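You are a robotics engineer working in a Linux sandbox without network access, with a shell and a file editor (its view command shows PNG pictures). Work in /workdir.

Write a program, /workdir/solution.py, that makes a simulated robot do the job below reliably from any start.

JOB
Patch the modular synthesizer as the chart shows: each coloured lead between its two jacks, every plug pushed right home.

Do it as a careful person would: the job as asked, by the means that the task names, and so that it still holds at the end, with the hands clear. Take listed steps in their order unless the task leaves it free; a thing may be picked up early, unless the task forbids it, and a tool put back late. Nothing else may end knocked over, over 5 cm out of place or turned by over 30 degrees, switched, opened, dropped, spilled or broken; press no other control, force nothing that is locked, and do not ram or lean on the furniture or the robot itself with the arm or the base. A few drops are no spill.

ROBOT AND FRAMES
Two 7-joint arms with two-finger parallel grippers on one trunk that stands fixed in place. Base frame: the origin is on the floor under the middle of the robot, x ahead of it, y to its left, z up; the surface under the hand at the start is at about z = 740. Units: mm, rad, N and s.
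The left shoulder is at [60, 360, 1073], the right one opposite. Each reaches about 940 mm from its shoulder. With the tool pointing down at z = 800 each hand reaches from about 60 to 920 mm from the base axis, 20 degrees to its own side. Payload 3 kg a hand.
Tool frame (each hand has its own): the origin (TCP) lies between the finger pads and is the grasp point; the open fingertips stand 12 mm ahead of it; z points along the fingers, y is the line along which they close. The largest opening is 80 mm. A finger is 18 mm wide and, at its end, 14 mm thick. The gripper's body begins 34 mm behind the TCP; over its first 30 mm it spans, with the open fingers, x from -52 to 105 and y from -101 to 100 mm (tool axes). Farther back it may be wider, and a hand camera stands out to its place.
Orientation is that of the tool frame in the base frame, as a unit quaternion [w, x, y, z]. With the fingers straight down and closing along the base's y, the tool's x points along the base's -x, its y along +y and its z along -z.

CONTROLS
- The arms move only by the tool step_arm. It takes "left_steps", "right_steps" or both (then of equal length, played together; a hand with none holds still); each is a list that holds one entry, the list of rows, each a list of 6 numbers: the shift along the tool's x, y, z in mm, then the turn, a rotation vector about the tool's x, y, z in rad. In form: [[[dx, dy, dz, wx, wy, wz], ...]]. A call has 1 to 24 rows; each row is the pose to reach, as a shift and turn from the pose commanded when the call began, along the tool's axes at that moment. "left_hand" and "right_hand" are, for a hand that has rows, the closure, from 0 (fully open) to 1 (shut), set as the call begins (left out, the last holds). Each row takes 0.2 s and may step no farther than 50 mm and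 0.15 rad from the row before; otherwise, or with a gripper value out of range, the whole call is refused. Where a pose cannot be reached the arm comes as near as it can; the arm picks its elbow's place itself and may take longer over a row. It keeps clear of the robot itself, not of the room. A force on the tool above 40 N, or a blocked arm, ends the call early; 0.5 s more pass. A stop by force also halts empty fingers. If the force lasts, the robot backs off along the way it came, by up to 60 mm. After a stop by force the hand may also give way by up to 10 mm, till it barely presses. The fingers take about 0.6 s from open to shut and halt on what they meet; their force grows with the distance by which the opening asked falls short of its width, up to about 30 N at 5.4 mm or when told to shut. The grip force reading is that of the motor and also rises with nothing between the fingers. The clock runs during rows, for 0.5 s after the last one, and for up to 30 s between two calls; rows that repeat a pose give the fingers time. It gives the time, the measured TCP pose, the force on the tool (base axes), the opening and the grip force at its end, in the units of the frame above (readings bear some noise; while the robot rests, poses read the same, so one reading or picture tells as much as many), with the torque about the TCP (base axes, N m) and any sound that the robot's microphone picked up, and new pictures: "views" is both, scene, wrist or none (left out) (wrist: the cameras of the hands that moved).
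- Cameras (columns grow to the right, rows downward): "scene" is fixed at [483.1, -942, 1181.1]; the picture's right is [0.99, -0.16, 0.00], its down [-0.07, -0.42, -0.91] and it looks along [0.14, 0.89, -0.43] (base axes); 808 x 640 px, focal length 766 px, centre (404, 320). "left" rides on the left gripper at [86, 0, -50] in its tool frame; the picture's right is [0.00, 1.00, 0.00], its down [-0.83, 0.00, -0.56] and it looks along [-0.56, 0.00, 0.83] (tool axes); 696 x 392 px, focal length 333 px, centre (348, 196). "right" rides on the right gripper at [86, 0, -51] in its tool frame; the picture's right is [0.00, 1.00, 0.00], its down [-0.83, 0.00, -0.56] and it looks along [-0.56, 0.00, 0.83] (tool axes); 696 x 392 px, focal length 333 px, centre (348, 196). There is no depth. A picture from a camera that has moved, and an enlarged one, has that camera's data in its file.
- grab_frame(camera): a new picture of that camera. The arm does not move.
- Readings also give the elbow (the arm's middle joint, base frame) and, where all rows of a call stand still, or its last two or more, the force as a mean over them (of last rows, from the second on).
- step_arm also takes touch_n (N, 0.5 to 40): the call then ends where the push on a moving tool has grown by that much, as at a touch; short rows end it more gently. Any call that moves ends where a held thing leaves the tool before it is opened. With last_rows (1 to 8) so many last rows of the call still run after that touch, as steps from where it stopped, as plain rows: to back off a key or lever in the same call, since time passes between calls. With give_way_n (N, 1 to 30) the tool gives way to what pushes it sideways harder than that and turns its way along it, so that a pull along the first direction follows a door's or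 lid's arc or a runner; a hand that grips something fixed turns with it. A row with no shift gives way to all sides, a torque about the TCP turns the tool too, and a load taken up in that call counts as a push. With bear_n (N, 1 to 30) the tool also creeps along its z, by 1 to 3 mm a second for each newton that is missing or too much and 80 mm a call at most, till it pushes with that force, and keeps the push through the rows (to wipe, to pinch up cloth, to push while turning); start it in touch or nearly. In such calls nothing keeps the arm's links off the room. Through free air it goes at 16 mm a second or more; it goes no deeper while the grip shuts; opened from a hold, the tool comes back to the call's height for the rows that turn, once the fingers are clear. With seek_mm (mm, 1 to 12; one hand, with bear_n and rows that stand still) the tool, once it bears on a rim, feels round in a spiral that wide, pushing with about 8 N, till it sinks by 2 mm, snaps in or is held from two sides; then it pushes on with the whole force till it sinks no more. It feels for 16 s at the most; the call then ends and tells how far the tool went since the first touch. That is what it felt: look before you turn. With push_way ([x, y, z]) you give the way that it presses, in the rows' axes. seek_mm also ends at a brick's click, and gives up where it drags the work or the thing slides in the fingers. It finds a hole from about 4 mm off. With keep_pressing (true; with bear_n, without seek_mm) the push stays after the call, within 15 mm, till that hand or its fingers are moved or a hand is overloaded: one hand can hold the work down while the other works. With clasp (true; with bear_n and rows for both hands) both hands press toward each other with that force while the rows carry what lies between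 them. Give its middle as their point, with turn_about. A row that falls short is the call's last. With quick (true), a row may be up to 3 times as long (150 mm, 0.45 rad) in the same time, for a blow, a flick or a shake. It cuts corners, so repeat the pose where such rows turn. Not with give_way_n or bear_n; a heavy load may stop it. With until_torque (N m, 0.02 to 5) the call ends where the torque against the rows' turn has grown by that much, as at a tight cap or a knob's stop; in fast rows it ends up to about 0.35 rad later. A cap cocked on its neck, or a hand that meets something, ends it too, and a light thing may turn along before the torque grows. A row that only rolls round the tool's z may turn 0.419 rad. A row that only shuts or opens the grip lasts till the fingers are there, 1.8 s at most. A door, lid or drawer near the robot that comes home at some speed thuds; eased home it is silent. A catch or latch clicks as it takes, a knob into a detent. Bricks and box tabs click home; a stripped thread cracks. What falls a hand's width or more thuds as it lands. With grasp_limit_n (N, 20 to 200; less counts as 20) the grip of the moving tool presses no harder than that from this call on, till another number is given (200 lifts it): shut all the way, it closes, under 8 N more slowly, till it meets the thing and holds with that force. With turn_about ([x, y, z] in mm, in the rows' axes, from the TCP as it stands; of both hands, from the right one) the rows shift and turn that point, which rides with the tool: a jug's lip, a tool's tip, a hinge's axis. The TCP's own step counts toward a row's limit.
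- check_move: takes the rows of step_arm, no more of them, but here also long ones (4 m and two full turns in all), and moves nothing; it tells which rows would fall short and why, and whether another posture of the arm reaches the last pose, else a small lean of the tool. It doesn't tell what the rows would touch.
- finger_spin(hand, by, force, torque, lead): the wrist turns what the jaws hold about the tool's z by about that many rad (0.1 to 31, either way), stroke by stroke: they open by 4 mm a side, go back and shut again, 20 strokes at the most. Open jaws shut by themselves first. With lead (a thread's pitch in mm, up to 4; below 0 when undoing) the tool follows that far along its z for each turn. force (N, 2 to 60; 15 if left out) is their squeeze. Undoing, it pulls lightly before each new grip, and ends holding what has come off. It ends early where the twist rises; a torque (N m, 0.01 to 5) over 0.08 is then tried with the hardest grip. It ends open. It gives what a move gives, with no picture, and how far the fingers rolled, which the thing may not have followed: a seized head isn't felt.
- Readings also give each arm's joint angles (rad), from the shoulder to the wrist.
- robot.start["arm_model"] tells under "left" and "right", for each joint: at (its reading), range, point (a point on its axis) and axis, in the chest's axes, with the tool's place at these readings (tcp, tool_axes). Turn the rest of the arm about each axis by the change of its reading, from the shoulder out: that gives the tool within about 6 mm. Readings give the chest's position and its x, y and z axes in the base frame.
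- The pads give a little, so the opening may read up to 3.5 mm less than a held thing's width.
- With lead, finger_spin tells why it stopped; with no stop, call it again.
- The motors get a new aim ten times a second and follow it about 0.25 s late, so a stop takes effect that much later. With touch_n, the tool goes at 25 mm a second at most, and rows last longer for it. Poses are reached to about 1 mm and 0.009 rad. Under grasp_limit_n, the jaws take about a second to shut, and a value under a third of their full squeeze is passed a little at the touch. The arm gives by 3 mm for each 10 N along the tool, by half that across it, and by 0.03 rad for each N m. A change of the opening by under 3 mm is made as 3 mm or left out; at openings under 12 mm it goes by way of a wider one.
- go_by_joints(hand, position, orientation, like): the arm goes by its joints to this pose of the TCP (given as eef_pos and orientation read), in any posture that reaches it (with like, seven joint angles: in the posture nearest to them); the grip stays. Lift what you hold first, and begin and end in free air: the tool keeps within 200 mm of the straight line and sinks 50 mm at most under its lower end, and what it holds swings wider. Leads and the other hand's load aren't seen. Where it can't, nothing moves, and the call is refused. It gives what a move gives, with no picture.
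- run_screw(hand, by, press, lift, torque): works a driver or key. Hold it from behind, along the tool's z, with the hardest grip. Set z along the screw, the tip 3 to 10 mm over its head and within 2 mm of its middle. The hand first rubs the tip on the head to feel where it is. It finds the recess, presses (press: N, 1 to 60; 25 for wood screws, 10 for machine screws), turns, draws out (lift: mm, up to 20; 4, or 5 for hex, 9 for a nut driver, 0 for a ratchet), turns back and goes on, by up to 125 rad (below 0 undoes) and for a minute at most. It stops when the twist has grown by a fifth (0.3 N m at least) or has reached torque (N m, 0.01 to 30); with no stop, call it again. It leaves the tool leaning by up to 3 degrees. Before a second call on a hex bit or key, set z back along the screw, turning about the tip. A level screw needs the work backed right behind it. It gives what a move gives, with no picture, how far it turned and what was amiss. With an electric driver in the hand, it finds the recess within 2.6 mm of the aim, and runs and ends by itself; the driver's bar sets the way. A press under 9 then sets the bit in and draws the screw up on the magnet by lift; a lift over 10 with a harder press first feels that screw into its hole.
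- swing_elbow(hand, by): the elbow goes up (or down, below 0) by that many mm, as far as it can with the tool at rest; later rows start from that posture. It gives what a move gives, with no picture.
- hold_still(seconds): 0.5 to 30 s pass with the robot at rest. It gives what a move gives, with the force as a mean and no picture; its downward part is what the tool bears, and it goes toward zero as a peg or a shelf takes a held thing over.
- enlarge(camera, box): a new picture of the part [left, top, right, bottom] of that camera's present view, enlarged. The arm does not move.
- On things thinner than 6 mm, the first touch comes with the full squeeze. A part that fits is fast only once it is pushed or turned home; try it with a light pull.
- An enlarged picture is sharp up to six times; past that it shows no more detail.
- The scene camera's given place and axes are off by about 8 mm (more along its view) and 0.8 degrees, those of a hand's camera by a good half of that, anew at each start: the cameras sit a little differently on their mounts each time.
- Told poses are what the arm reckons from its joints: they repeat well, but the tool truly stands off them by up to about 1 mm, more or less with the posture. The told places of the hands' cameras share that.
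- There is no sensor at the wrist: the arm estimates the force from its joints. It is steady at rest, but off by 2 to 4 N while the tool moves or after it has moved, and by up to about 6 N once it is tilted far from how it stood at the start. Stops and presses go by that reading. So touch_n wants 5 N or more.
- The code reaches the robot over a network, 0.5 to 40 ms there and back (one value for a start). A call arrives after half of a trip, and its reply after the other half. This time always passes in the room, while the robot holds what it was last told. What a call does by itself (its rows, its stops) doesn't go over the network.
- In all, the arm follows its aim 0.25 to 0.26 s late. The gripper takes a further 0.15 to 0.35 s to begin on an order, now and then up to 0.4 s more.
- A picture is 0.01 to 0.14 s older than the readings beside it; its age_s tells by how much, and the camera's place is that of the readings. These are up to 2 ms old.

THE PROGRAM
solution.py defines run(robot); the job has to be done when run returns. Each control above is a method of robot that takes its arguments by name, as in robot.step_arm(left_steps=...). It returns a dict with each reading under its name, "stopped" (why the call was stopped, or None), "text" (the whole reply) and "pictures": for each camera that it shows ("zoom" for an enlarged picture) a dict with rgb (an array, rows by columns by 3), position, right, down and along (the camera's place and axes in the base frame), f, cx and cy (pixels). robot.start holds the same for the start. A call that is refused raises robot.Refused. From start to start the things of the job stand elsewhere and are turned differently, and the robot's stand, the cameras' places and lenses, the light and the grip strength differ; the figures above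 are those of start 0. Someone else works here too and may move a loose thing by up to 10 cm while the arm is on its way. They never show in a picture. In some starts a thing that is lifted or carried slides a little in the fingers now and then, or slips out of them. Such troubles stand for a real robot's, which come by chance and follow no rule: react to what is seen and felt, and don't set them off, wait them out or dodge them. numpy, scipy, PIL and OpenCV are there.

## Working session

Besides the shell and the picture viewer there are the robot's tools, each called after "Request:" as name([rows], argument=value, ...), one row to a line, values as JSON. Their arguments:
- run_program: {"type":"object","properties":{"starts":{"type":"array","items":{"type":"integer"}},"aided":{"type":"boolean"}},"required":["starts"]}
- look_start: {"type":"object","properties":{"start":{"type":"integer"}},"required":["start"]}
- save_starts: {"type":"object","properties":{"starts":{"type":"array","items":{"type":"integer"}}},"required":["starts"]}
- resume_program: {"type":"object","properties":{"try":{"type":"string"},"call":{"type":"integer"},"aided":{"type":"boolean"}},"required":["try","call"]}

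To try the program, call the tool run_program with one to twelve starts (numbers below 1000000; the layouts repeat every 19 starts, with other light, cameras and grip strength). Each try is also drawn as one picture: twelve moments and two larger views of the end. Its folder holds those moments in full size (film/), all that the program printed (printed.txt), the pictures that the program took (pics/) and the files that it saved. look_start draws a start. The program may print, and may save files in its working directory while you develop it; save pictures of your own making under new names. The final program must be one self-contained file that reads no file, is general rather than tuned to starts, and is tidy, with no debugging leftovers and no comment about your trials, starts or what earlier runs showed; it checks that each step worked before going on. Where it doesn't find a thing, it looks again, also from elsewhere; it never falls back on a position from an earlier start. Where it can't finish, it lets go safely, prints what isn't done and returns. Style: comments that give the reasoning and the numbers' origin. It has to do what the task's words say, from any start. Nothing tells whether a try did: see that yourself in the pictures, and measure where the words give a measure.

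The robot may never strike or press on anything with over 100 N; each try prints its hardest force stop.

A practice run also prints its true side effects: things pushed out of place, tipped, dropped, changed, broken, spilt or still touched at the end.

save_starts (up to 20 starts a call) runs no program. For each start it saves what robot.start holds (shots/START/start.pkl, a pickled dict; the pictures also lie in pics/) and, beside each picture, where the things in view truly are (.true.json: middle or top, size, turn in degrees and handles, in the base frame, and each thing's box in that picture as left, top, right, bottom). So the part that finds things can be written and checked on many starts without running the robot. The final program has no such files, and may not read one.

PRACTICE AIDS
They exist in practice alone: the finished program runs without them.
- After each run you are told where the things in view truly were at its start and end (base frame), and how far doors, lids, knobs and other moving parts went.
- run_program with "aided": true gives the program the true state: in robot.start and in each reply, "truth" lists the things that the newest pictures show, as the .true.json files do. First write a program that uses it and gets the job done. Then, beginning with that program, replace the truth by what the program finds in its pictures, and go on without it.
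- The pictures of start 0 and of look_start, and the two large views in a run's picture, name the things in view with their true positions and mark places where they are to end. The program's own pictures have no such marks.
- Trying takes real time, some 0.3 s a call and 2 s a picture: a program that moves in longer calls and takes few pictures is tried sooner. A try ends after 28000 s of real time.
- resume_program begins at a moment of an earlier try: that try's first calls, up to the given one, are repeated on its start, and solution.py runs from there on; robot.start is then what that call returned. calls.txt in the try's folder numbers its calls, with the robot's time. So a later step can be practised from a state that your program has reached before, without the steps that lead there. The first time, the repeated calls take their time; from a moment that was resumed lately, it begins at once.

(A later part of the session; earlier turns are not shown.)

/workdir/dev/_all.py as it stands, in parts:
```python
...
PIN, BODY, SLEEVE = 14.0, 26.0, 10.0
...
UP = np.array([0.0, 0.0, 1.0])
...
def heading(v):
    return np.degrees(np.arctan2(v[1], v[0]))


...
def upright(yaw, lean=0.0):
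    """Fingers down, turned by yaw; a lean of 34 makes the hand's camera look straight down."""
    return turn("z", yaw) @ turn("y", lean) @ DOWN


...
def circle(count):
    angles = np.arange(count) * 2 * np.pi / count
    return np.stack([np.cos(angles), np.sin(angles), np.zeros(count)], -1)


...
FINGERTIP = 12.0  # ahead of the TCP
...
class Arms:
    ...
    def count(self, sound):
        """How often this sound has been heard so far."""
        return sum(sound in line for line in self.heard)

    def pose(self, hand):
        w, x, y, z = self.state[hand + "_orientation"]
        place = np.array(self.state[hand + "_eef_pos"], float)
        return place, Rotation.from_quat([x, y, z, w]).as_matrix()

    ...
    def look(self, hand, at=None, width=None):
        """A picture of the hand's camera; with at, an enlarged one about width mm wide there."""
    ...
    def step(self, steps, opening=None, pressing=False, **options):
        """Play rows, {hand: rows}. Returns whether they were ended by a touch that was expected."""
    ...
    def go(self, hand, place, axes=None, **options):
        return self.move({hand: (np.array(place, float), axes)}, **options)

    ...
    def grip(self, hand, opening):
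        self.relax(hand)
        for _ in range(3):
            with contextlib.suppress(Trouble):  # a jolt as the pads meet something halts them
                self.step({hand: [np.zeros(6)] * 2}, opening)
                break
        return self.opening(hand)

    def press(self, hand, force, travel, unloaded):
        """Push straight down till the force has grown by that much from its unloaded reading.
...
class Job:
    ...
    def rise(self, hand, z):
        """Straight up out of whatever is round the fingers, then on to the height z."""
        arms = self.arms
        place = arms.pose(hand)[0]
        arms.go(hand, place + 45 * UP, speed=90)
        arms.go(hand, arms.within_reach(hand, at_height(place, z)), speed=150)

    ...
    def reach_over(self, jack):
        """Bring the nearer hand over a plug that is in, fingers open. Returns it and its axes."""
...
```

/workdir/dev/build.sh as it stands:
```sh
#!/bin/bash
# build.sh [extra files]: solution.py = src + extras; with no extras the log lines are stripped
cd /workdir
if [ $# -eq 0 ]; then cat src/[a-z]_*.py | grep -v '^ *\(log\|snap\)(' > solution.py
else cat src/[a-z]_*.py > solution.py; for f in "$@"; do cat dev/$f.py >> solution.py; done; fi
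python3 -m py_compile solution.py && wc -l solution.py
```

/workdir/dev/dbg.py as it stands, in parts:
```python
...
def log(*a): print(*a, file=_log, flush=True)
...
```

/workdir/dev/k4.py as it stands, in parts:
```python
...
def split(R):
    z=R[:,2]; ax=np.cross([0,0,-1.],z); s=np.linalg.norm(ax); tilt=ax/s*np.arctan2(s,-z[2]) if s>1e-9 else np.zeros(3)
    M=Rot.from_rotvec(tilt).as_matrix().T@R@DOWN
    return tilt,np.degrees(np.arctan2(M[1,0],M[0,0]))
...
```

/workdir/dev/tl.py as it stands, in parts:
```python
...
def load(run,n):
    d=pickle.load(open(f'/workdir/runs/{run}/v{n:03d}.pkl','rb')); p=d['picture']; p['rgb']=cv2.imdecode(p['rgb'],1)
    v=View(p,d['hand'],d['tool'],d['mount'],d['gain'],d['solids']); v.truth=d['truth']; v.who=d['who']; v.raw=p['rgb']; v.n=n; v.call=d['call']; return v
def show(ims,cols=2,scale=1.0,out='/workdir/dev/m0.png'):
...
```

```bash
cd /workdir; grep -n -e "check " -e "NOTE" -e "insert " -e "^== round" -e "TROUBLE" runs/024_start48/log.txt | grep -v "t=" | cut -c1-140 | awk 'NR<=95'; sed -n '/^def fit_standing/,/^def [a-z]*/p' src/e_plug.py
```

```text
33:== round 1 after call 22, real 49 s, cpu 9 s, seated []
85:    v023 left insert f=333
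87:    v024 left insert f=592
90:    v025 left insert f=802
91:    insert green 1 snap False proud 4.98 off [-0.1 -0.3 -9. ] match 1.0
104:NOTE pressed True
107:== round 2 after call 90, real 345 s, cpu 18 s, seated [1]
143:    v032 left insert f=333
145:    v033 left insert f=600
148:    v034 left insert f=802
149:    insert green 6 snap False proud 5.34 off [-0.6 -0.2 -8.7] match 1.0
161:NOTE pressed True
164:== round 3 after call 140, real 591 s, cpu 23 s, seated [1, 6]
207:    v043 right insert f=333
209:    v044 right insert f=657
212:    v045 right insert f=910
213:    insert blue 15 snap False proud 3.52 off [ -0.9   0.4 -10.5] match 1.0
225:NOTE pressed True
228:== round 4 after call 197, real 834 s, cpu 35 s, seated [1, 6, 15]
264:    v052 right insert f=333
266:    v053 right insert f=657
269:    v054 right insert f=908
270:    insert blue 12 snap False proud 3.83 off [  0.   -0.6 -10.2] match 1.0
282:NOTE pressed True
285:== round 5 after call 247, real 1045 s, cpu 40 s, seated [1, 6, 12, 15]
324:    v061 left insert f=333
326:    v062 left insert f=598
329:    v063 left insert f=802
330:    insert red 5 snap False proud 4.77 off [ 1.5 -0.1 -9.2] match 1.0
343:NOTE pressed False
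361:NOTE home ['heard: snap']
371:    check 5 red 0.96 [ 0.1 -0.2  4.1] 1.0
373:    check 1 green 0.98 [-0.1 -0.6 -0.5] 1.0
375:    check 6 green 0.7 [ 0.1 -0.2  0.1] 1.0
377:    check 12 blue 1.0 [ 0.   0.1 -0.5] 1.0
379:    check 15 blue 0.96 [-0.   0.1 -0.8] 1.0
399:NOTE home ['heard: snap']
402:== round 6 after call 349, real 1487 s, cpu 50 s, seated [1, 5, 6, 12, 15]
439:    v077 right insert f=333
441:    v078 right insert f=660
444:    v079 right insert f=869
445:    insert red 10 snap True proud -1.19 off [  0.2   0.5 -15.2] match 1.0
455:NOTE pressed True
458:== round 7 after call 398, real 1718 s, cpu 56 s, seated [1, 5, 6, 10, 12, 15]
484:== round 8 after call 420, real 1802 s, cpu 59 s, seated [1, 5, 6, 10, 12, 15]
522:    v090 right insert f=333
524:    v091 right insert f=667
527:    v092 right insert f=908
528:    insert orange 13 snap False proud 3.71 off [ -0.1  -0.1 -10.3] match 1.0
541:NOTE pressed True
544:== round 9 after call 474, real 2070 s, cpu 65 s, seated [1, 5, 6, 10, 12, 13, 15]
581:    v099 left insert f=333
583:    v100 left insert f=590
586:    v101 left insert f=797
587:    insert orange 7 snap False proud 7.49 off [ 1.2 -0.8 -6.5] match 0.5
599:NOTE pressed True
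602:== round 10 after call 525, real 2347 s, cpu 70 s, seated [1, 5, 6, 7, 10, 12, 13, 15]
627:== round 11 after call 547, real 2437 s, cpu 73 s, seated [1, 5, 6, 7, 10, 12, 13, 15]
665:    v112 right insert f=333
667:    v113 right insert f=657
670:    v114 right insert f=914
671:    insert purple 11 snap False proud 3.41 off [ -0.2  -0.7 -10.6] match 1.0
683:NOTE pressed True
686:== round 12 after call 600, real 2714 s, cpu 80 s, seated [1, 5, 6, 7, 10, 11, 12, 13, 15]
722:    v121 left insert f=333
724:    v122 left insert f=589
727:    v123 left insert f=802
728:    insert purple 8 snap False proud 6.22 off [ 1.   0.5 -7.8] match 0.56
742:NOTE pressed True
745:== round 13 after call 652, real 2992 s, cpu 87 s, seated [1, 5, 6, 7, 8, 10, 11, 12, 13, 15]
783:    v130 left insert f=333
785:    v131 left insert f=596
788:    v132 left insert f=760
789:    insert yellow 2 snap True proud -0.6 off [  0.2   0.3 -14.6] match 1.0
799:NOTE pressed True
802:== round 14 after call 703, real 3215 s, cpu 94 s, seated [1, 2, 5, 6, 7, 8, 10, 11, 12, 13, 15]
838:    v139 left insert f=333
840:    v140 left insert f=604
843:    v141 left insert f=817
844:    insert yellow 3 snap False proud 5.53 off [ 0.3 -1.2 -8.5] match 1.0
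856:NOTE pressed True
866:    check 5 red 1.0 [-0.1  0.3  3. ] 1.0
868:    check 7 orange 0.77 [-0.3  0.2 -1.3] 0.64
870:    check 2 yellow 1.0 [ 0.2  0.4 -0.4] 1.0
872:    check 3 yellow 1.0 [-0.1  0.4 -1.3] 1.0
874:    check 1 green 1.0 [ 0.1  0.5 -0.9] 1.0
876:    check 6 green 0.82 [-0.3  0.4 -1.3] 1.0
878:    check 8 purple 0.39 [-0.2  0.2 -1.3] 0.36
880:    check 10 red 0.85 [-0.1 -0.1 -1.6] 1.0
882:    check 13 orange 1.0 [-0.  -0.2 -1.7] 1.0
884:    check 12 blue 0.8 [-0.1 -0.2 -1.5] 0.63
886:    check 15 blue 1.0 [ 0.  -0.2 -1.5] 1.0
888:    check 8 purple 0.54 [-0.1 -0.1 -1.7] 0.59
890:    check 11 purple 0.81 [-0.1 -0.1 -1.6] 0.86
898:    check 8 purple 0.97 [-0.2 -0.1 -0.8] 1.0
def fit_standing(view, colour, jack):
    """The plug that stands in the jack at this place; only its height is open."""
    def doubts(plug):
        return [*(plug.front - jack) / [0.3, 0.3, 20.0], *plug.way[:2] / 0.03]

    return max((fit_plug([view], colour, Plug(jack + proud * UP, -UP), doubts, 3.0)
                for proud in (0, 4, 8)), key=lambda plug: plug.match)


def find_plugs(view, colour, z):
```

```bash
cd /workdir; cat src/e_plug.py
```

```text
# ---------------------------------------------------------------------------- plugs

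class Plug:
    """A plug's pose: the middle of its body's front face and the way its pin points."""

    def __init__(self, front, way, match=1.0):
        self.front, self.way, self.match = np.array(front, float), unit(way), match

    @property
    def tip(self):
        return self.front + PIN * self.way

    @property
    def middle(self):
        return self.front - BODY / 2 * self.way

    def seen_from(self, tool):
        return Plug((self.front - tool[0]) @ tool[1], self.way @ tool[1], self.match)

    def carried_by(self, tool):
        return Plug(tool[0] + tool[1] @ self.front, tool[1] @ self.way, self.match)


def outline(eye, plug):
    """Points on a plug's coloured outline as seen from eye, and their outward normals.

    The pin is bare metal and hardly shows against table or panel, so it is left out.
    """
    sight = unit(plug.middle - eye)
    side = unit(np.cross(plug.way, sight))
    ahead = unit(plug.way - (plug.way @ sight) * sight)
    rim = np.cross(plug.way, side)
    rim *= np.sign(rim @ ahead + 1e-9)
    slant = abs(plug.way @ sight)
    rings = [(back, BODY_RADIUS) for back in np.arange(1.5, BODY - 1, 1.5)]
    hidden = 1.5 + 4.0 * slant / np.sqrt(1.001 - slant ** 2)  # of the sleeve, by the body's edge
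    rings += [(BODY + back, 3.7 - 0.13 * back) for back in np.arange(hidden, SLEEVE - 0.9, 1.5)]
    points = [plug.front - back * plug.way + sign * radius * side
              for back, radius in rings for sign in (-1, 1)]
    normals = [sign * side for _ in rings for sign in (-1, 1)]
    for share in (0.1, 0.3, 0.45, 0.55, 0.65, 0.75, 0.82):
        rest = np.sqrt(1 - share ** 2)
        for sign in (-1, 1):
            spoke = BODY_RADIUS * (sign * share * side + rest * rim)
            normal = unit(sign * share * slant * side + rest * ahead)
            if share > 0.4 or plug.way @ sight > 0:  # else the pin is in front of the rim
                points.append(plug.front + spoke)
                normals.append(normal)
            if share > 0.7:  # the shoulder, beside the sleeve
                points.append(plug.front - BODY * plug.way - spoke)
                normals.append(-normal)
    return np.array(points), np.array(normals)


def find_edges(view, colour, points, normals, reach):
    """How far along each normal (mm) the colour ends, nearest to the point; NaN if it doesn't."""
    pixel = np.linalg.norm(points[0] - view.place) / view.f
    step = pixel / 2
    offsets = np.arange(-np.ceil(reach / step) - 8, np.ceil(reach / step) + 9) * step
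    lines = points[:, None] + normals[:, None] * offsets[:, None]
    inside = cv2.blur(view.sample(view.mask(colour), lines), (5, 1))
    ends = (inside[:, :-1] >= 0.5) & (inside[:, 1:] < 0.5) & (np.abs(offsets[1:]) <= reach + pixel)
    end = np.where(ends, np.abs(offsets[1:]), np.inf).argmin(1)
    # The mask's border moves with blur and shade; the steepest change beside it does not.
    channels = [view.sample(np.ascontiguousarray(view.rgb[..., k]), lines) for k in range(3)]
    change = cv2.GaussianBlur(np.linalg.norm(np.diff(channels, axis=2), axis=0), (7, 1), 1.5)
    beside = np.abs(np.arange(change.shape[1]) - end[:, None]) <= 3
    weight = np.where(beside, change, 0) ** 4 + beside * 1e-9
    found = weight @ (offsets[1:] - step / 2) / weight.sum(1)
    return np.where(ends.any(1), found, np.nan)


def fit_plug(views, colour, guess, doubts, reach=4.0):
    """Fit a plug to its outline in the views, starting from guess.

    doubts(plug) gives what else is known about it, as errors in standard deviations. The result's
    match is the share of the outline in sight that lies on an edge of the colour.
    """
    across = np.linalg.svd(guess.way[None])[2][1:]

    def posed(x):
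        return Plug(guess.front + x[:3], guess.way + x[3:5] / 20 @ across)

    x, match = np.zeros(5), 0.0
    for reach in (reach, reach, reach / 2, reach / 2, 1.0, 0.7):
        plug, edges, in_sight = posed(x), [], 0
        for view in views:
            points, normals = outline(view.place, plug)
            shown = view.shows(points + normals)
            in_sight += shown.sum()
            offsets = find_edges(view, colour, points, normals, reach)
            used = shown & np.isfinite(offsets)
            arms = points[used] - plug.front
            edges.append((arms, normals[used], offsets[used]))
        arms, normals, offsets = (np.concatenate(part) for part in zip(*edges))
        if len(offsets) < 8:
            return Plug(guess.front, guess.way, 0.0)

        def misses(x):
            moved = posed(x)
            swing = np.cross(plug.way, moved.way)
            shifts = moved.front - plug.front + np.cross(swing, arms)
            return (shifts * normals).sum(1) - offsets

        scale = max(reach / 3, 0.2)
        # The last term holds a plug whose ends are out of sight, and so could slide for ever.
        x = least_squares(lambda x: np.concatenate(
            [np.arctan(misses(x) / scale) * scale / 0.3, doubts(posed(x)), x / 30]), x).x
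        match = (np.abs(misses(x)) < 0.6).sum() / max(in_sight, 1)
    return Plug(posed(x).front, posed(x).way, match)


def lying_at(z):
    """What is known of a plug that lies on a top at z: it may have one end on a cord."""
    return lambda plug: [(plug.front[2] - z - BODY_RADIUS) / 1.5, plug.way[2] / 0.06]


def fit_standing(view, colour, jack):
    """The plug that stands in the jack at this place; only its height is open."""
    def doubts(plug):
        return [*(plug.front - jack) / [0.3, 0.3, 20.0], *plug.way[:2] / 0.03]

    return max((fit_plug([view], colour, Plug(jack + proud * UP, -UP), doubts, 3.0)
                for proud in (0, 4, 8)), key=lambda plug: plug.match)


def find_plugs(view, colour, z):
    """The plugs of this colour that lie on a top at z, the best match first."""
    corners = view.on_plane([[0, 0], [695, 0], [0, 391], [695, 391]], z)
    low, high = np.clip([corners.min(0), corners.max(0)], [200, -620, z], [1000, 620, z])
    if min(high[:2] - low[:2]) < 30:
        return []
    points = grid((low[0], high[0]), (low[1], high[1]), z + BODY_RADIUS)
    mask = view.mask(colour)
    thick = cv2.blur(view.sample(mask, points), (7, 7))
    count, labels = cv2.connectedComponents(np.uint8(thick > 0.85))
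    plugs = []
    for label in range(1, count):
        blob = points[labels == label]
        if not 8 < len(blob) < 900:
            continue
        shifts = grid((-9, 10), (-9, 10), 0, 1.5).reshape(-1, 1, 3)
        best = (0.0, None)
        for angle in range(0, 360, 8):
            plug = Plug(blob.mean(0) + BODY / 2 * level(angle), level(angle))
            edge, normals = outline(view.place, plug)
            cord = plug.front - np.arange(BODY, BODY + SLEEVE + 6, 2.0)[:, None] * plug.way
            step = (view.sample(mask, edge - 1.8 * normals + shifts)
                    * (1 - view.sample(mask, edge + 1.8 * normals + shifts))).mean(1)
            scores = step * (0.4 + 0.6 * view.sample(mask, cord + shifts).mean(1))
            if scores.max() > best[0]:
                best = (scores.max(), Plug(plug.front + shifts[scores.argmax(), 0], plug.way))
        if best[0] > 0.55:
            plug = fit_plug([view], colour, best[1], lying_at(z), 2.0)
            plugs.append(Plug(plug.front, plug.way, best[0]))
    return sorted(plugs, key=lambda plug: -plug.match)


def locate_plug(views, colour, expected, floor):
    """The plug that is about where expected, from two views side by side; None if there is none.

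    Mostly it lies flat on the floor, but a curled cord can tip it or hold it up in the air.
    """
    def anyhow(plug):
        return [(plug.front[2] - floor - BODY_RADIUS) / 20, plug.way[2] / 0.5]

    best = (0.45, None)
    for height, view in itertools.product((0, 12, 24, 36, 48), views):
        for guess in find_plugs(view, colour, floor + height):
            off = np.linalg.norm((guess.front - expected.front)[:2])
            if off > 20 + height or guess.way @ expected.way < 0.5:
                continue
            tipped = [Plug(guess.front, guess.way + slope * UP) for slope in (0, -0.35, 0.35, -0.8)]
            # A free fit can bend to the pictures, so it has to match better than a flat one.
            fits = [(0.1, fit_plug(views, colour, plug, anyhow)) for plug in tipped]
            if height == 0:
                fits.append((0.0, fit_plug(views, colour, guess, lying_at(floor), 2.0)))
            for handicap, plug in fits:
                score = plug.match - handicap - off / 200
                if plug.front[2] > floor and score > best[0]:
                    best = (score, plug)
        if best[0] > 0.7:
            break
    return best[1]
```

```bash
cd /workdir; sed -n '322,366p;384,400p' runs/024_start48/log.txt | cut -c1-200 | sed -e 's/q=\[[^]]*\]*//'; grep -e "check 5" -e "NOTE home" runs/024_start48/log.txt | tr '\n' ';' | cut -c1-1500
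```

```text
    c280 t=479.1 trail L p=[572.8  71.5 914.3] F=[-1.3  2.3  2.9] op=10.2  ey=327   
    c281 t=481.6 insert L p=[740.8  83.6 902. ] F=[-1.7  0.3  0. ] op=10.2  ey=321   
    v061 left insert f=333
    c283 t=484.4 insert L p=[741.8  82.5 848.5] F=[-1.7  2.6  1.4] op=10.2  ey=318   
    v062 left insert f=598
    c285 t=486.1 insert L p=[741.7  84.3 834.4] F=[-1.7  1.7  1.7] op=10.2  ey=317   
    c286 t=496.2 insert L p=[743.1  83.7 821.2] F=[-3.5  0.1  1. ] op=10.5  ey=317 {'bear_n': 12, 'seek_mm': 4} ['the left tool went since the first touch: [1.5, 
    v063 left insert f=802
    insert red 5 snap False proud 4.77 off [ 1.5 -0.1 -9.2] match 1.0
    c288 t=497.4 press L p=[743.1  83.6 821.2] F=[-8.5  2.3  7.8] op=10.5  ey=316   
    c289 t=498.4 press L p=[743.1  83.7 821.2] F=[-6.9  0.6 10.3] op=10.5  ey=317   
    c290 t=499.3 press L p=[743.   83.7 821.2] F=[-5.4  0.4 13.1] op=10.5  ey=317   
    c291 t=500.2 press L p=[743.   83.7 821.2] F=[-5.9  0.8 14.8] op=10.5  ey=317   
    c292 t=501.2 press L p=[742.9  83.7 821. ] F=[-4.3  0.8 17.6] op=10.5  ey=317   
    c293 t=502.1 press L p=[742.9  83.6 820.2] F=[-4.7  1.  19. ] op=10.5  ey=317   
    c294 t=503.0 press L p=[742.9  83.6 820.1] F=[-5.2  1.3 20.7] op=10.5  ey=317   
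    c295 t=504.0 press L p=[742.8  83.6 819.7] F=[-2.8  0.4 21.5] op=10.5  ey=317   
    c296 t=504.9 press L p=[742.8  83.6 819.5] F=[-3.8 -0.9 23.7] op=10.2  ey=317   
    c297 t=505.8 press L p=[742.9  83.4 819.1] F=[-4.8  1.3 27.4] op=10.5  ey=317   
    c298 t=506.8 relax L p=[743.1  83.4 819.1] F=[-5.9 -0.5  3.2] op=10.5  ey=316   
    c299 t=508.3 insert L p=[743.   83.7 819.5] F=[-1.5  1.8  1.2] op=19.2  ey=316 {'left_hand': 0.76}  
NOTE pressed False
    c300 t=509.6 press_home L p=[742.3  83.7 835.2] F=[ 0.8  1.6 -0.6] op=19.2  ey=314 {'left_hand': 0.76}  
    c301 t=511.0 press_home L p=[742.2  83.5 835.1] F=[0.8 0.7 0.1] op=5.6  ey=314 {'left_hand': 1.0}  
    c302 t=511.9 press L p=[743.1  83.1 835. ] F=[-1.   1.6  5.2] op=5.6  ey=313   
    c303 t=512.9 press L p=[743.1  83.  835. ] F=[-1.6  2.2 10.1] op=5.6  ey=313   
    c304 t=513.8 press L p=[743.2  82.9 835. ] F=[-2.   2.4 11.6] op=5.6  ey=313   
    c305 t=514.7 press L p=[743.1  82.8 835. ] F=[-1.2  2.6 14.6] op=5.6  ey=313   
    c306 t=515.6 press L p=[743.2  82.7 835. ] F=[-1.3  2.6 16.1] op=5.6  ey=313   
    c307 t=516.6 press L p=[743.   82.6 834.9] F=[-1.4  1.1 19.4] op=5.6  ey=314   
    c308 t=517.5 press L p=[743.   82.6 834.6] F=[-1.3  1.1 20.4] op=5.6  ey=314   
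    c309 t=518.5 press L p=[742.4  82.4 834.3] F=[-0.8  0.7 22.7] op=5.6  ey=314   
    c310 t=519.4 press L p=[742.6  82.2 834. ] F=[-3.1  3.  25.1] op=5.6  ey=313   
    c311 t=520.3 press L p=[742.2  82.2 834. ] F=[-2.6  1.4 28.4] op=5.6  ey=314   
    c312 t=521.2 press L p=[741.8  82.1 833.5] F=[-0.1  0.9 28.8] op=5.9  ey=314   
    c313 t=522.2 press L p=[741.8  82.2 832.3] F=[-1.3  1.5 29.4] op=6.2  ey=314   
    c314 t=523.1 press L p=[741.5  82.6 831.3] F=[-0.7  4.  29.5] op=6.5  ey=314   
    c315 t=524.0 relax L p=[742.   82.9 831.8] F=[-3.5  2.5  2.3] op=6.5  ey=313   
    c316 t=525.4 press_home L p=[742.   83.  831.7] F=[-1.2  2.1  2.1] op=19.2  ey=313 {'left_hand': 0.76}  
NOTE home ['heard: snap']
    c317 t=526.9 rise L p=[742.1  81.9 876.9] F=[-1.8  1.7 -0.7] op=19.5  ey=316   
    c318 t=528.7 rise L p=[742.4  83.4 986.6] F=[0.3 1.3 1.1] op=19.5  ey=317   
    c320 t=532.3 look_from L p=[769.2 114.7 955.2] F=[-2.3  0.3  1.9] op=0.0  ey=327 {'left_hand': 1.0, 'right_hand': 1.0}  
    c320 t=532.3 look_from R p=[ 603.7 -312.4 1035.9] F=[1.  0.3 0.8] op=0.0  ey=-357 {'left_hand': 1.0, 'right_hand': 1.0}  
    c321 t=535.8 look_from L p=[797.2 144.1 922. ] F=[-0.5  0.6  2.3] op=0.0  ey=336 {'left_hand': 1.0, 'right_hand': 1.0}  
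    c333 t=548.6 press_home L p=[743.3  83.9 836. ] F=[0.  0.4 1.2] op=5.3  ey=314 {'left_hand': 1.0}  
    c334 t=549.5 press L p=[743.7  83.7 836. ] F=[-1.7  1.1  6.1] op=5.3  ey=314   
    c335 t=550.5 press L p=[744.5  83.3 836. ] F=[-3.1  1.5 10.6] op=5.3  ey=313   
    c336 t=551.4 press L p=[744.1  83.1 836. ] F=[-1.8  1.5 13.9] op=5.3  ey=314   
    c337 t=552.3 press L p=[744.1  83.  835.9] F=[-1.7  1.8 15.5] op=5.3  ey=314   
    c338 t=553.3 press L p=[744.1  82.9 836. ] F=[-2.6  1.9 18.6] op=5.3  ey=314   
    c339 t=554.2 press L p=[744.4  82.9 836. ] F=[-2.9  1.2 20.2] op=5.3  ey=314   
    c340 t=555.1 press L p=[744.1  82.8 835.8] F=[-2.5  1.1 23.2] op=5.3  ey=314   
    c341 t=556.0 press L p=[744.1  82.6 835.7] F=[-2.6  1.  24.9] op=5.3  ey=314   
    c342 t=557.0 press L p=[743.6  82.4 835.2] F=[-2.1  1.4 27.4] op=5.6  ey=314   
    c343 t=557.9 press L p=[743.2  82.3 835.1] F=[-3.9  1.7 29.8] op=5.6  ey=314   
    c344 t=558.9 press L p=[743.2  82.3 835. ] F=[-3.8  2.1 31.5] op=5.6  ey=314   
    c345 t=559.8 press L p=[743.1  82.3 835. ] F=[-2.6  2.1 33.9] op=5.6  ey=315   
    c346 t=560.7 relax L p=[743.1  82.8 835.4] F=[-1.6  1.5  2.1] op=5.6  ey=313   
    c347 t=562.0 press_home L p=[743.   81.6 835.3] F=[-1.6  1.9  0.2] op=19.5  ey=313 {'left_hand': 0.76}  
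NOTE home ['heard: snap']
    c348 t=563.6 rise L p=[743.2  81.6 880.5] F=[-1.3  0.8  1.5] op=19.5  ey=316   
NOTE home ['heard: snap'];    check 5 red 0.96 [ 0.1 -0.2  4.1] 1.0;NOTE home ['heard: snap'];    check 5 red 1.0 [-0.1  0.3  3. ] 1.0;NOTE home ['heard: snap'];    check 5 red 1.0 [ 0.  -0.1  3.7] 1.0;NOTE home ['heard: snap'];    check 5 red 1.0 [ 0.  -0.1  3.7] 1.0;NOTE home ['heard: snap'];    check 5 red 1.0 [ 0.1 -0.3  4.2] 1.0;NOTE home ['heard: snap'];    check 5 red 1.0 [ 0.1 -0.2  3.5] 1.0;NOTE home ['heard: snap'];    check 5 red 1.0 [ 0.  -0.1  3.5] 1.0;NOTE home ['heard: snap'];    check 5 red 1.0 [ 0.  -0.   3.8] 1.0;NOTE home ['heard: snap'];    check 5 red 1.0 [ 0.1 -0.2  3.9] 1.0;NOTE home ['heard: snap'];    check 5 red 1.0 [ 0.1 -0.2  3.9] 1.0;NOTE home ['heard: snap'];    check 5 red 1.0 [-0.   0.1  4.1] 1.0;NOTE home ['heard: snap'];    check 5 red 0.94 [ 0.3 -0.8  4.8] 1.0;NOTE home ['heard: snap'];    check 5 red 0.98 [ 0.1 -0.2  4.4] 1.0;NOTE home ['heard: snap'];    check 5 red 1.0 [ 0.  -0.1  3.9] 1.0;NOTE home ['heard: snap'];    check 5 red 1.0 [ 0.1 -0.2  3.8] 1.0;NOTE home ['heard: snap'];    check 5 red 1.0 [ 0.  -0.1  3.2] 1.0;NOTE home ['heard: snap'];    check 5 red 1.0 [-0.   0.   3.6] 1.0;NOTE home ['heard: snap'];    check 5 red 0.74 [-0.   0.  -0.7] 1.0;
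```

```bash
cd /workdir; cat > dev/t23.py <<'E'
import re,glob,sys,numpy as np
for f in sorted(sum([glob.glob(f'/workdir/runs/{p}_start*/log.txt') for p in sys.argv[1:]],[])):
    out=[];prev=None;jack=None;home=False
    for l in open(f):
        m=re.match(r'    insert (\w+) (\d+) snap (\w+)',l)
        if m:
            jack=m[2]; prev=None; home=False
            if m[3]=='True': out.append(f'j{jack}:seek')
        if 'press_home' in l and 't=' in l: home=True
        m=re.match(r'    c\d+ t=[\d.]+ press (\w) p=\[([^]]*)\] F=\[([^]]*)\]',l)
        if m:
            F=np.array(m[3].split(),float)
            if 'snap' in l: out.append(f'j{jack}{m[1]}{"H" if home else ""}:{prev[2] if prev is not None else 0:.0f}({np.hypot(*prev[:2]) if prev is not None else 0:.0f})')
            prev=F
    print(f.split('/')[3][4:],' '.join(out))
E
python3 dev/t23.py 020 024; grep -n "snap" runs/024_start48/log.txt | grep " press " | tail -1 | cut -c1-30
```

```text
start1 j1L:15(2) j6R:14(3) j15R:18(3) j12L:16(2) j5L:12(2) j10L:12(2) j8L:21(4) j11:seek j3R:18(1) j2L:15(0) j7L:16(1) j13:seek
start11 j2L:13(1) j2L:20(2) j2L:22(3)
start13 j1L:15(4) j6R:21(2) j11R:20(3) j8:seek j15:seek j12L:14(1) j5L:21(2) j10:seek j3R:16(1) j2L:22(1) j13R:20(2) j7:seek
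start19 j11R:20(2) j11R:22(4) j1L:14(3) j6R:18(3) j15R:15(3) j12L:13(4) j5L:24(2) j5L:16(1) j10:seek j7:seek j13L:20(2) j3R:16(2) j2R:9(2) j11:seek j8L:23(5)
start21 j1:seek j6R:17(2) j8L:11(2) j11L:17(3) j15R:9(3) j12L:14(4) j5:seek j10:seek j2L:18(4) j3L:13(2) j7:seek j7L:9(2) j7R:15(2) j7L:15(1)
start25 j1L:17(1) j6R:12(3) j15R:12(4) j12L:13(6) j11:seek j8R:22(3) j5L:10(2) j10L:18(2) j2L:18(2) j3L:11(3) j7L:14(4) j7L:14(2) j13R:11(3) j7R:14(1)
start29 j1L:16(3) j6:seek j15R:16(4) j12R:12(2) j5L:16(1) j10R:15(7) j7:seek j7:seek j13R:21(2) j2:seek j2:seek j3:seek j8L:16(2) j11R:13(2)
start33 j11R:16(1) j8L:14(6) j1:seek j6RH:20(0) j15:seek j12R:19(2) j5L:20(3) j10R:12(4) j3R:15(1) j2:seek j7:seek j13R:16(2)
start4 j11R:17(1) j8R:20(3) j15R:18(0) j12R:13(3) j5LH:18(0) j10R:25(3) j7L:20(3) j13:seek j1L:20(1) j6R:12(5) j2LH:21(2)
start7 j1L:15(2) j6R:15(5) j11R:21(2) j8R:18(2) j15:seek j12R:20(2) j5L:18(3) j10L:19(2) j13R:14(2) j7R:16(3) j2L:17(3) j3R:22(2)
start8 j15:seek j12L:12(1) j1:seek j6L:17(2) j5L:16(2) j10:seek j7L:12(1) j13:seek j11R:15(1) j8R:15(2) j3R:18(2) j2R:23(1)
start9 j11R:8(4) j8R:14(6) j1L:16(4) j6R:11(3) j15R:14(1) j12R:16(1) j5L:18(5) j10R:20(5) j7L:11(6) j13L:16(3) j2L:17(6) j3L:17(6)
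start11 j15:seek j12R:16(1) j5L:11(0) j10R:14(3) j7L:19(3) j13:seek j11R:10(3) j8L:15(2) j3R:20(2) j2L:18(2)
start15 j1L:8(3) j6R:21(2) j11R:15(1) j8R:17(3) j15R:13(2) j12L:16(0) j5L:14(2) j10L:21(1) j7L:20(1) j13R:17(1) j2L:9(3) j3L:20(4)
start16 j1L:20(1) j6LH:19(2) j11:seek j8R:15(1) j15R:17(3) j12L:18(3) j5L:21(0) j10RH:19(2) j7L:16(1) j13R:16(2) j3R:18(2) j2L:18(3)
start18 j1L:18(2) j6R:15(2) j15:seek j12L:23(7) j5L:9(4) j10L:15(1) j3R:15(2) j2:seek j11R:15(1) j8R:14(3) j13:seek j7L:12(0)
start21 j1L:18(2) j6:seek j11R:10(3) j8R:18(3) j15R:10(5) j12L:15(1) j5:seek j10:seek j7L:18(2) j13:seek j2L:13(2) j3L:22(3)
start26 j1L:16(2) j6R:17(2) j11R:20(2) j8R:20(4) j15R:14(1) j12:seek j5:seek j10R:14(5) j3:seek j2L:20(4) j13R:16(0) j7L:10(2)
start28 j11:seek j8R:16(2) j1L:16(1) j6RH:26(2) j15R:22(3) j12R:23(3) j5L:12(3) j10R:17(2) j2L:16(2) j3L:15(1) j13R:18(2) j7R:11(4)
start31 j1L:20(1) j6L:15(4) j11R:13(3) j8:seek j15R:16(2) j12R:21(4) j7L:18(1) j13:seek j5L:14(2) j10R:10(3) j3R:16(1) j2L:14(2)
start36 j11R:15(1) j8L:16(1) j1L:13(2) j6L:18(2) j15:seek j12R:13(1) j5L:18(1) j10R:14(1) j7L:14(1) j13R:17(2) j3R:10(2) j2:seek
start38 j1L:14(0) j6:seek j11R:16(3) j8R:19(5) j15:seek j5L:14(0) j10R:14(4) j7L:20(0)
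start4 j11R:18(3) j8R:24(1) j15RH:13(2) j12L:14(1) j5L:26(1) j10RH:20(1) j7L:19(3) j13:seek j1L:20(0) j6:seek j2L:21(4) j3L:23(3)
start48 j1L:21(3) j6L:21(2) j15R:21(1) j12R:18(4) j10:seek j13R:18(2) j7L:18(7) j11R:18(2) j8L:22(3) j2:seek j3L:12(2) j3LH:29(2)
1867:    c1459 t=2150.4 press 
```

```bash
cd /workdir; sed -n '1852,1872p' runs/024_start48/log.txt | cut -c1-200 | sed -e 's/q=\[[^]]*\]*//'; cat > dev/x8.py <<'E'
def _patch(self):
    arms = self.arms
    jack = 5
    hand = self.reach_over(jack)[0]
    jack_place, proud = self.panel.jacks[jack], 4
    axes = upright(heading(-arms.pose(hand)[1][:, 0]))
    place = jack_place + (max(proud, 0) + BODY + FINGERTIP + 1.5) * UP
    arms.go(hand, place, axes, speed=60, opening=19)
    unloaded = arms.force(hand)
    arms.grip(hand, 0)
    for force in (15, 20, 26):
        arms.press(hand, force, proud + 6, unloaded)
        ring = circle(8)
        for radius in (1.0, 2.0):
            rows = [[*radius * way, 0, 0, 0] for way in ring] + [[*radius * ring[0], 0, 0, 0], np.zeros(6)]
            arms.step({hand: rows}, pressing=True)
        if arms.count("snap"): break
    arms.grip(hand, 19)
    self.rise(hand, self.panel.z + 195)
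Job.patch = _patch
E
dev/build.sh dbg x6 x7 x8; grep -n "^349\b\| 349 " runs/024_start48/calls.txt | head; sed -n '345,352p' runs/024_start48/calls.txt
```

```text
    c1444 t=2135.1 reach_over L p=[741.1  82.7 871.7] F=[-0.7  2.2  3.7] op=22.0  ey=320   
    c1445 t=2136.8 press_home L p=[743.   83.2 835.3] F=[-0.8  1.8  2.6] op=18.9  ey=314 {'left_hand': 0.76}  
    c1446 t=2138.2 press_home L p=[742.8  83.  835.5] F=[-0.7  1.5  2.7] op=5.6  ey=314 {'left_hand': 1.0}  
    c1447 t=2139.1 press L p=[742.9  82.9 835.5] F=[-2.5  2.2  7.4] op=5.6  ey=314   
    c1448 t=2140.1 press L p=[743.3  82.7 835.5] F=[-3.   2.  13.7] op=5.6  ey=314   
    c1449 t=2141.0 press L p=[743.4  82.4 835.4] F=[-3.3  2.6 14.6] op=5.6  ey=313   
    c1450 t=2141.9 press L p=[743.3  82.5 835.4] F=[-2.6  1.5 17.4] op=5.6  ey=314   
    c1451 t=2142.8 press L p=[743.4  82.5 835.4] F=[-3.1  1.6 19.1] op=5.6  ey=314   
    c1452 t=2143.8 press L p=[743.   82.5 835.3] F=[-1.5  2.  20.1] op=5.6  ey=314   
    c1453 t=2144.7 press L p=[742.9  82.5 835.3] F=[-2.   2.6 23.2] op=5.6  ey=314   
    c1454 t=2145.6 press L p=[742.9  82.4 835.2] F=[-2.5  2.7 25. ] op=5.6  ey=314   
    c1455 t=2146.6 press L p=[743.2  82.1 835.1] F=[-3.5  3.  28.3] op=5.6  ey=314   
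    c1456 t=2147.5 press L p=[743.3  82.2 834.6] F=[-1.5  2.6 29.3] op=5.6  ey=314   
    c1457 t=2148.4 press L p=[743.3  82.1 832.9] F=[-1.2  3.  29.4] op=6.2  ey=314   
    c1458 t=2149.4 press L p=[743.1  82.6 832.1] F=[-2.   1.  29.3] op=6.2  ey=314   
    c1459 t=2150.4 press L p=[743.4  83.1 829.3] F=[-1.6  1.6  1.5] op=6.5  ey=314  ['heard: snap'] stopped in row 2 (left hand): the force on the tool passed its
    c1460 t=2151.6 press_home L p=[743.7  83.3 830.1] F=[-0.7  2.9  2. ] op=19.2  ey=314 {'left_hand': 0.76}  
NOTE home ['heard: snap']
    c1461 t=2153.1 rise L p=[743.8  82.5 873.6] F=[ 1.  -0.3  0.3] op=19.5  ey=317   
    c1462 t=2154.8 rise L p=[744.4  84.2 987.8] F=[-1.8  1.7  2.4] op=19.5  ey=318   
    c1463 t=2158.4 look_from L p=[770.  114.2 954.8] F=[0.6 1.  1.7] op=0.0  ey=328 {'left_hand': 1.0, 'right_hand': 1.0}  
2012 solution.py
349:349 565.3 s step_arm
345 559.8 s step_arm
346 560.7 s step_arm
347 562.0 s step_arm
348 563.6 s step_arm
349 565.3 s step_arm
350 569.0 s step_arm
351 572.5 s step_arm
352 572.6 s grab_frame
```

Request:
resume_program(try="024_start48", call=349)

```text
start 48: the program ran to its end; ended at 604 s after 27 calls; force stops 0; side effects: none; picture: runs/032_start48/film.png
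truly, at the start (base frame, mm): blue patch lead middle [749.0, 422.0, 743.0]; blue plug middle [662.0, 472.0, 746.0], turned 71.0 degrees; blue plug middle [649.0, 436.0, 746.0], turned 71.0 degrees; yellow patch lead middle [613.0, 264.0, 743.0]; yellow plug middle [513.0, 254.0, 746.0], turned 106.0 degrees; yellow plug middle [523.0, 218.0, 746.0], turned 106.0 degrees; purple patch lead middle [825.0, 284.0, 743.0]; purple plug middle [725.0, 285.0, 746.0], turned 100.0 degrees; purple plug middle [731.0, 247.0, 746.0], turned 100.0 degrees; green patch lead middle [639.0, -207.0, 743.0]; green plug middle [541.0, -228.0, 746.0], turned 113.0 degrees; green plug middle [556.0, -263.0, 746.0], turned 113.0 degrees; orange patch lead middle [867.0, -380.0, 743.0]; orange plug middle [779.0, -333.0, 746.0], turned 73.0 degrees; orange plug middle [768.0, -370.0, 746.0], turned 73.0 degrees; red patch lead middle [770.0, -418.0, 743.0]
truly, at the end (base frame, mm): blue patch lead middle [704.0, -148.0, 806.0]; blue plug middle [728.0, -120.0, 803.0], turned -62.0 degrees; blue plug middle [724.0, -188.0, 803.0], turned -103.0 degrees; yellow patch lead middle [613.0, 264.0, 743.0]; yellow plug middle [513.0, 254.0, 746.0], turned 106.0 degrees; yellow plug middle [523.0, 218.0, 746.0], turned 106.0 degrees; purple patch lead middle [825.0, 284.0, 743.0]; purple plug middle [725.0, 285.0, 746.0], turned 100.0 degrees; purple plug middle [731.0, 247.0, 746.0], turned 100.0 degrees; green patch lead middle [738.0, 80.0, 814.0]; green plug middle [747.0, 151.0, 803.0], turned -64.0 degrees; green plug middle [740.0, 50.0, 803.0], turned -158.0 degrees; orange patch lead middle [867.0, -380.0, 743.0]; orange plug middle [779.0, -333.0, 746.0], turned 73.0 degrees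; orange plug middle [768.0, -370.0, 746.0], turned 73.0 degrees; red patch lead middle [683.0, 61.0, 783.0]
/workdir/runs/024_start48/state0349.pkl
seated 5
```

```bash
cd /workdir; cut -c1-200 runs/032_start48/log.txt | sed -e 's/q=\[[^]]*\]*//' | sed -n 8,40p
```

```text
    c7 t=572.7 _patch L p=[742.4  83.2 835.4] F=[-1.1  1.3  1.9] op=5.6  ey=315 {'left_hand': 1.0}  
    c8 t=573.6 press L p=[742.4  83.3 835.4] F=[-2.9  1.   6.3] op=5.6  ey=315   
    c9 t=574.5 press L p=[742.9  83.1 835.4] F=[-3.1  1.1 11.7] op=5.6  ey=315   
    c10 t=575.5 press L p=[742.8  82.9 835.2] F=[-3.5  2.7 13.7] op=5.6  ey=315   
    c11 t=576.4 press L p=[742.7  83.  835.2] F=[-3.2  2.  16.6] op=5.6  ey=315   
    c12 t=577.3 press L p=[742.8  83.  835.2] F=[-3.6  2.2 18.2] op=5.6  ey=315   
    c13 t=579.9 _patch L p=[743.   82.9 835. ] F=[-4.   1.7 17.8] op=5.6  ey=315   
    c14 t=582.4 _patch L p=[742.8  83.  834.8] F=[-3.6  2.  18. ] op=5.6  ey=315   
    c15 t=583.3 press L p=[742.4  82.9 834.7] F=[-3.4  2.1 19.8] op=5.6  ey=316   
    c16 t=584.3 press L p=[742.4  82.9 834.7] F=[-3.9  2.7 23. ] op=5.6  ey=316   
    c17 t=586.8 _patch L p=[742.2  82.8 834.9] F=[-3.8  2.  22.9] op=5.6  ey=316   
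    c18 t=589.3 _patch L p=[742.3  82.8 834.6] F=[-4.4  1.4 23.2] op=5.6  ey=315   
    c19 t=590.3 press L p=[742.3  82.8 834.5] F=[-4.8  2.3 26.5] op=5.6  ey=315   
    c20 t=591.2 press L p=[742.   82.9 834.5] F=[-3.1  2.  27.3] op=5.6  ey=316   
    c21 t=592.1 press L p=[741.9  83.  834.5] F=[-3.8  1.  30.5] op=5.6  ey=316   
    c22 t=594.7 _patch L p=[742.1  83.  833.8] F=[-3.   0.  28.9] op=5.9  ey=316   
    c23 t=597.2 _patch L p=[742.   83.  833.4] F=[-1.4 -0.4 27. ] op=5.9  ey=316   
    c24 t=598.9 relax L p=[742.2  83.3 833.6] F=[-1.7  0.4  0.5] op=5.9  ey=315   
    c25 t=601.0 _patch L p=[742.5  83.2 834.9] F=[-2.4  2.2  2.1] op=18.9  ey=315 {'left_hand': 0.76}  
    c26 t=602.5 rise L p=[742.3  83.5 879.4] F=[-1.3  0.9 -0.5] op=18.9  ey=318   
    c27 t=604.2 rise L p=[742.4  82.8 987.7] F=[-0.9  2.2  0.4] op=18.9  ey=318   
END seated [1, 5, 6, 12, 15] real 125 s
```

```bash
cd /workdir; cat > dev/x8.py <<'E'
def _patch(self):
    arms = self.arms
    jack = 5
    hand = self.reach_over(jack)[0]
    jack_place, proud = self.panel.jacks[jack], 4
    axes = upright(heading(-arms.pose(hand)[1][:, 0]))
    place = jack_place + (max(proud, 0) + BODY + FINGERTIP + 1.5) * UP
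    arms.go(hand, place, axes, speed=60, opening=19)
    unloaded = arms.force(hand)
    arms.grip(hand, 0)
    arms.look(hand, jack_place + 15 * UP, 60)
    arms.press(hand, 28, proud + 6, unloaded)
    for force in (30, 33, 36, 39):
        arms.look(hand, jack_place + 15 * UP, 60)
        if arms.count("snap"): break
        arms.press(hand, force, proud + 6, unloaded)
    arms.grip(hand, 19)
    arms.look(hand, jack_place + 15 * UP, 60)
    self.rise(hand, self.panel.z + 195)
Job.patch = _patch
E
dev/build.sh dbg x6 x7 x8
```

```text
2012 solution.py
```

Request:
resume_program(try="024_start48", call=349)

```text
start 48: the program ran to its end; ended at 606 s after 46 calls; force stops 2, the hardest at 46 N; side effects: none; picture: runs/033_start48/film.png
truly, at the start (base frame, mm): blue patch lead middle [749.0, 422.0, 743.0]; blue plug middle [662.0, 472.0, 746.0], turned 71.0 degrees; blue plug middle [649.0, 436.0, 746.0], turned 71.0 degrees; yellow patch lead middle [613.0, 264.0, 743.0]; yellow plug middle [513.0, 254.0, 746.0], turned 106.0 degrees; yellow plug middle [523.0, 218.0, 746.0], turned 106.0 degrees; purple patch lead middle [825.0, 284.0, 743.0]; purple plug middle [725.0, 285.0, 746.0], turned 100.0 degrees; purple plug middle [731.0, 247.0, 746.0], turned 100.0 degrees; green patch lead middle [639.0, -207.0, 743.0]; green plug middle [541.0, -228.0, 746.0], turned 113.0 degrees; green plug middle [556.0, -263.0, 746.0], turned 113.0 degrees; orange patch lead middle [867.0, -380.0, 743.0]; orange plug middle [779.0, -333.0, 746.0], turned 73.0 degrees; orange plug middle [768.0, -370.0, 746.0], turned 73.0 degrees; red patch lead middle [770.0, -418.0, 743.0]
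truly, at the end (base frame, mm): blue patch lead middle [704.0, -148.0, 806.0]; blue plug middle [728.0, -120.0, 803.0], turned -62.0 degrees; blue plug middle [724.0, -188.0, 803.0], turned -103.0 degrees; yellow patch lead middle [613.0, 264.0, 743.0]; yellow plug middle [513.0, 254.0, 746.0], turned 106.0 degrees; yellow plug middle [523.0, 218.0, 746.0], turned 106.0 degrees; purple patch lead middle [825.0, 284.0, 743.0]; purple plug middle [725.0, 285.0, 746.0], turned 100.0 degrees; purple plug middle [731.0, 247.0, 746.0], turned 100.0 degrees; green patch lead middle [738.0, 80.0, 814.0]; green plug middle [747.0, 151.0, 803.0], turned -64.0 degrees; green plug middle [740.0, 50.0, 803.0], turned -157.0 degrees; orange patch lead middle [867.0, -380.0, 743.0]; orange plug middle [779.0, -333.0, 746.0], turned 73.0 degrees; orange plug middle [768.0, -370.0, 746.0], turned 73.0 degrees; red patch lead middle [684.0, 61.0, 783.0]
/workdir/runs/024_start48/state0349.pkl
seated 5
```

```bash
cd /workdir; cut -c1-200 runs/033_start48/log.txt | sed -e 's/q=\[[^]]*\]*//' | sed -n 8,45p; cd dev; python3 -c "
from tl import *
import glob
n=len(glob.glob('/workdir/runs/033_start48/v*.pkl'))
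show([load('033_start48',k) for k in range(4,n)],cols=3,scale=0.66)
"
```

```text
    c7 t=572.9 _patch L p=[741.8  83.5 836.6] F=[-2.1  0.6  2.1] op=5.3  ey=315 {'left_hand': 1.0}  
    v004 left _patch f=1154
    c9 t=573.8 press L p=[742.   83.3 836.6] F=[-3.7  1.6  8.3] op=5.3  ey=314   
    c10 t=574.8 press L p=[742.4  82.9 836.4] F=[-3.9  1.9 12.7] op=5.3  ey=314   
    c11 t=575.7 press L p=[742.5  83.  836.4] F=[-4.4  0.8 14.2] op=5.3  ey=314   
    c12 t=576.6 press L p=[742.4  82.8 836.4] F=[-3.6  1.8 17.1] op=5.3  ey=314   
    c13 t=577.6 press L p=[742.4  82.6 836.3] F=[-3.8  1.7 18.6] op=5.3  ey=314   
    c14 t=578.5 press L p=[742.1  82.7 836.3] F=[-3.   1.  21.6] op=5.3  ey=315   
    c15 t=579.4 press L p=[742.1  82.7 836.3] F=[-3.3  1.1 23.2] op=5.3  ey=315   
    c16 t=580.4 press L p=[742.2  82.4 836.1] F=[-4.1  1.2 26.4] op=5.3  ey=315   
    c17 t=581.3 press L p=[742.   82.4 836. ] F=[-3.   1.4 27.6] op=5.3  ey=315   
    c18 t=582.2 press L p=[742.1  82.4 836. ] F=[-3.3  1.6 29.2] op=5.3  ey=315   
    c19 t=583.1 press L p=[742.4  82.2 835.3] F=[-4.7  2.1 32. ] op=5.6  ey=315   
    v005 left _patch f=1143
    c21 t=584.1 press L p=[742.3  82.2 835.3] F=[-3.4  1.9 34. ] op=5.6  ey=315   
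    v006 left _patch f=1143
    c23 t=585.1 press L p=[742.3  82.2 835.2] F=[-3.9  2.2 35.6] op=5.6  ey=315   
    v007 left _patch f=1143
    c25 t=586.1 press L p=[742.   82.2 835.1] F=[-2.1  1.8 36.4] op=5.6  ey=315   
    c26 t=587.2 press L p=[741.9  83.  832. ] F=[-2.2  1.4  4.3] op=6.5  ey=315   stopped in row 2 (left hand): the force on the tool passed its limit at 46 N (th
    v008 left _patch f=1110
    c28 t=588.1 press L p=[742.1  83.  832. ] F=[-4.   2.3 10.7] op=6.5  ey=315   
    c29 t=589.1 press L p=[742.   82.9 832. ] F=[-3.1  2.3 13.4] op=6.5  ey=316   
    c30 t=590.0 press L p=[742.1  82.9 832. ] F=[-3.4  2.3 15.2] op=6.5  ey=316   
    c31 t=590.9 press L p=[742.1  82.9 832. ] F=[-2.7  1.  18. ] op=6.2  ey=316   
    c32 t=591.9 press L p=[742.1  82.8 832. ] F=[-2.8  2.  19.3] op=6.2  ey=316   
    c33 t=592.8 press L p=[742.2  82.8 832. ] F=[-3.5  1.4 20.9] op=6.2  ey=316   
    c34 t=593.7 press L p=[742.3  82.7 831.7] F=[-4.4  1.6 24.2] op=6.2  ey=316   
    c35 t=594.7 press L p=[742.1  82.6 831.6] F=[-3.2  1.7 25.3] op=6.2  ey=316   
    c36 t=595.6 press L p=[742.2  82.5 831.6] F=[-4.3  2.2 28.8] op=6.2  ey=316   
    c37 t=596.5 press L p=[741.9  82.5 831.5] F=[-3.3  1.7 29.9] op=6.2  ey=316   
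    c38 t=597.5 press L p=[741.9  82.5 831.5] F=[-4.2  2.2 33.2] op=6.2  ey=316   
    c39 t=598.4 press L p=[741.9  82.4 831.4] F=[-4.7  2.6 35. ] op=6.2  ey=316   
    c40 t=599.3 press L p=[741.9  82.5 831.4] F=[-4.1  2.6 37.8] op=6.5  ey=316   
    c41 t=600.3 press L p=[741.8  82.6 831.3] F=[-4.4  1.5 39.3] op=6.5  ey=317   
    c42 t=601.0 press L p=[742.4  82.7 831.9] F=[-3.4  2.2  6.6] op=6.5  ey=317   stopped in row 2 (left hand): the force on the tool passed its limit at 40 N (th
    c43 t=602.8 _patch L p=[742.3  82.9 832.3] F=[-0.6  0.8  2. ] op=19.2  ey=317 {'left_hand': 0.76}  
    v009 left _patch f=1116
```

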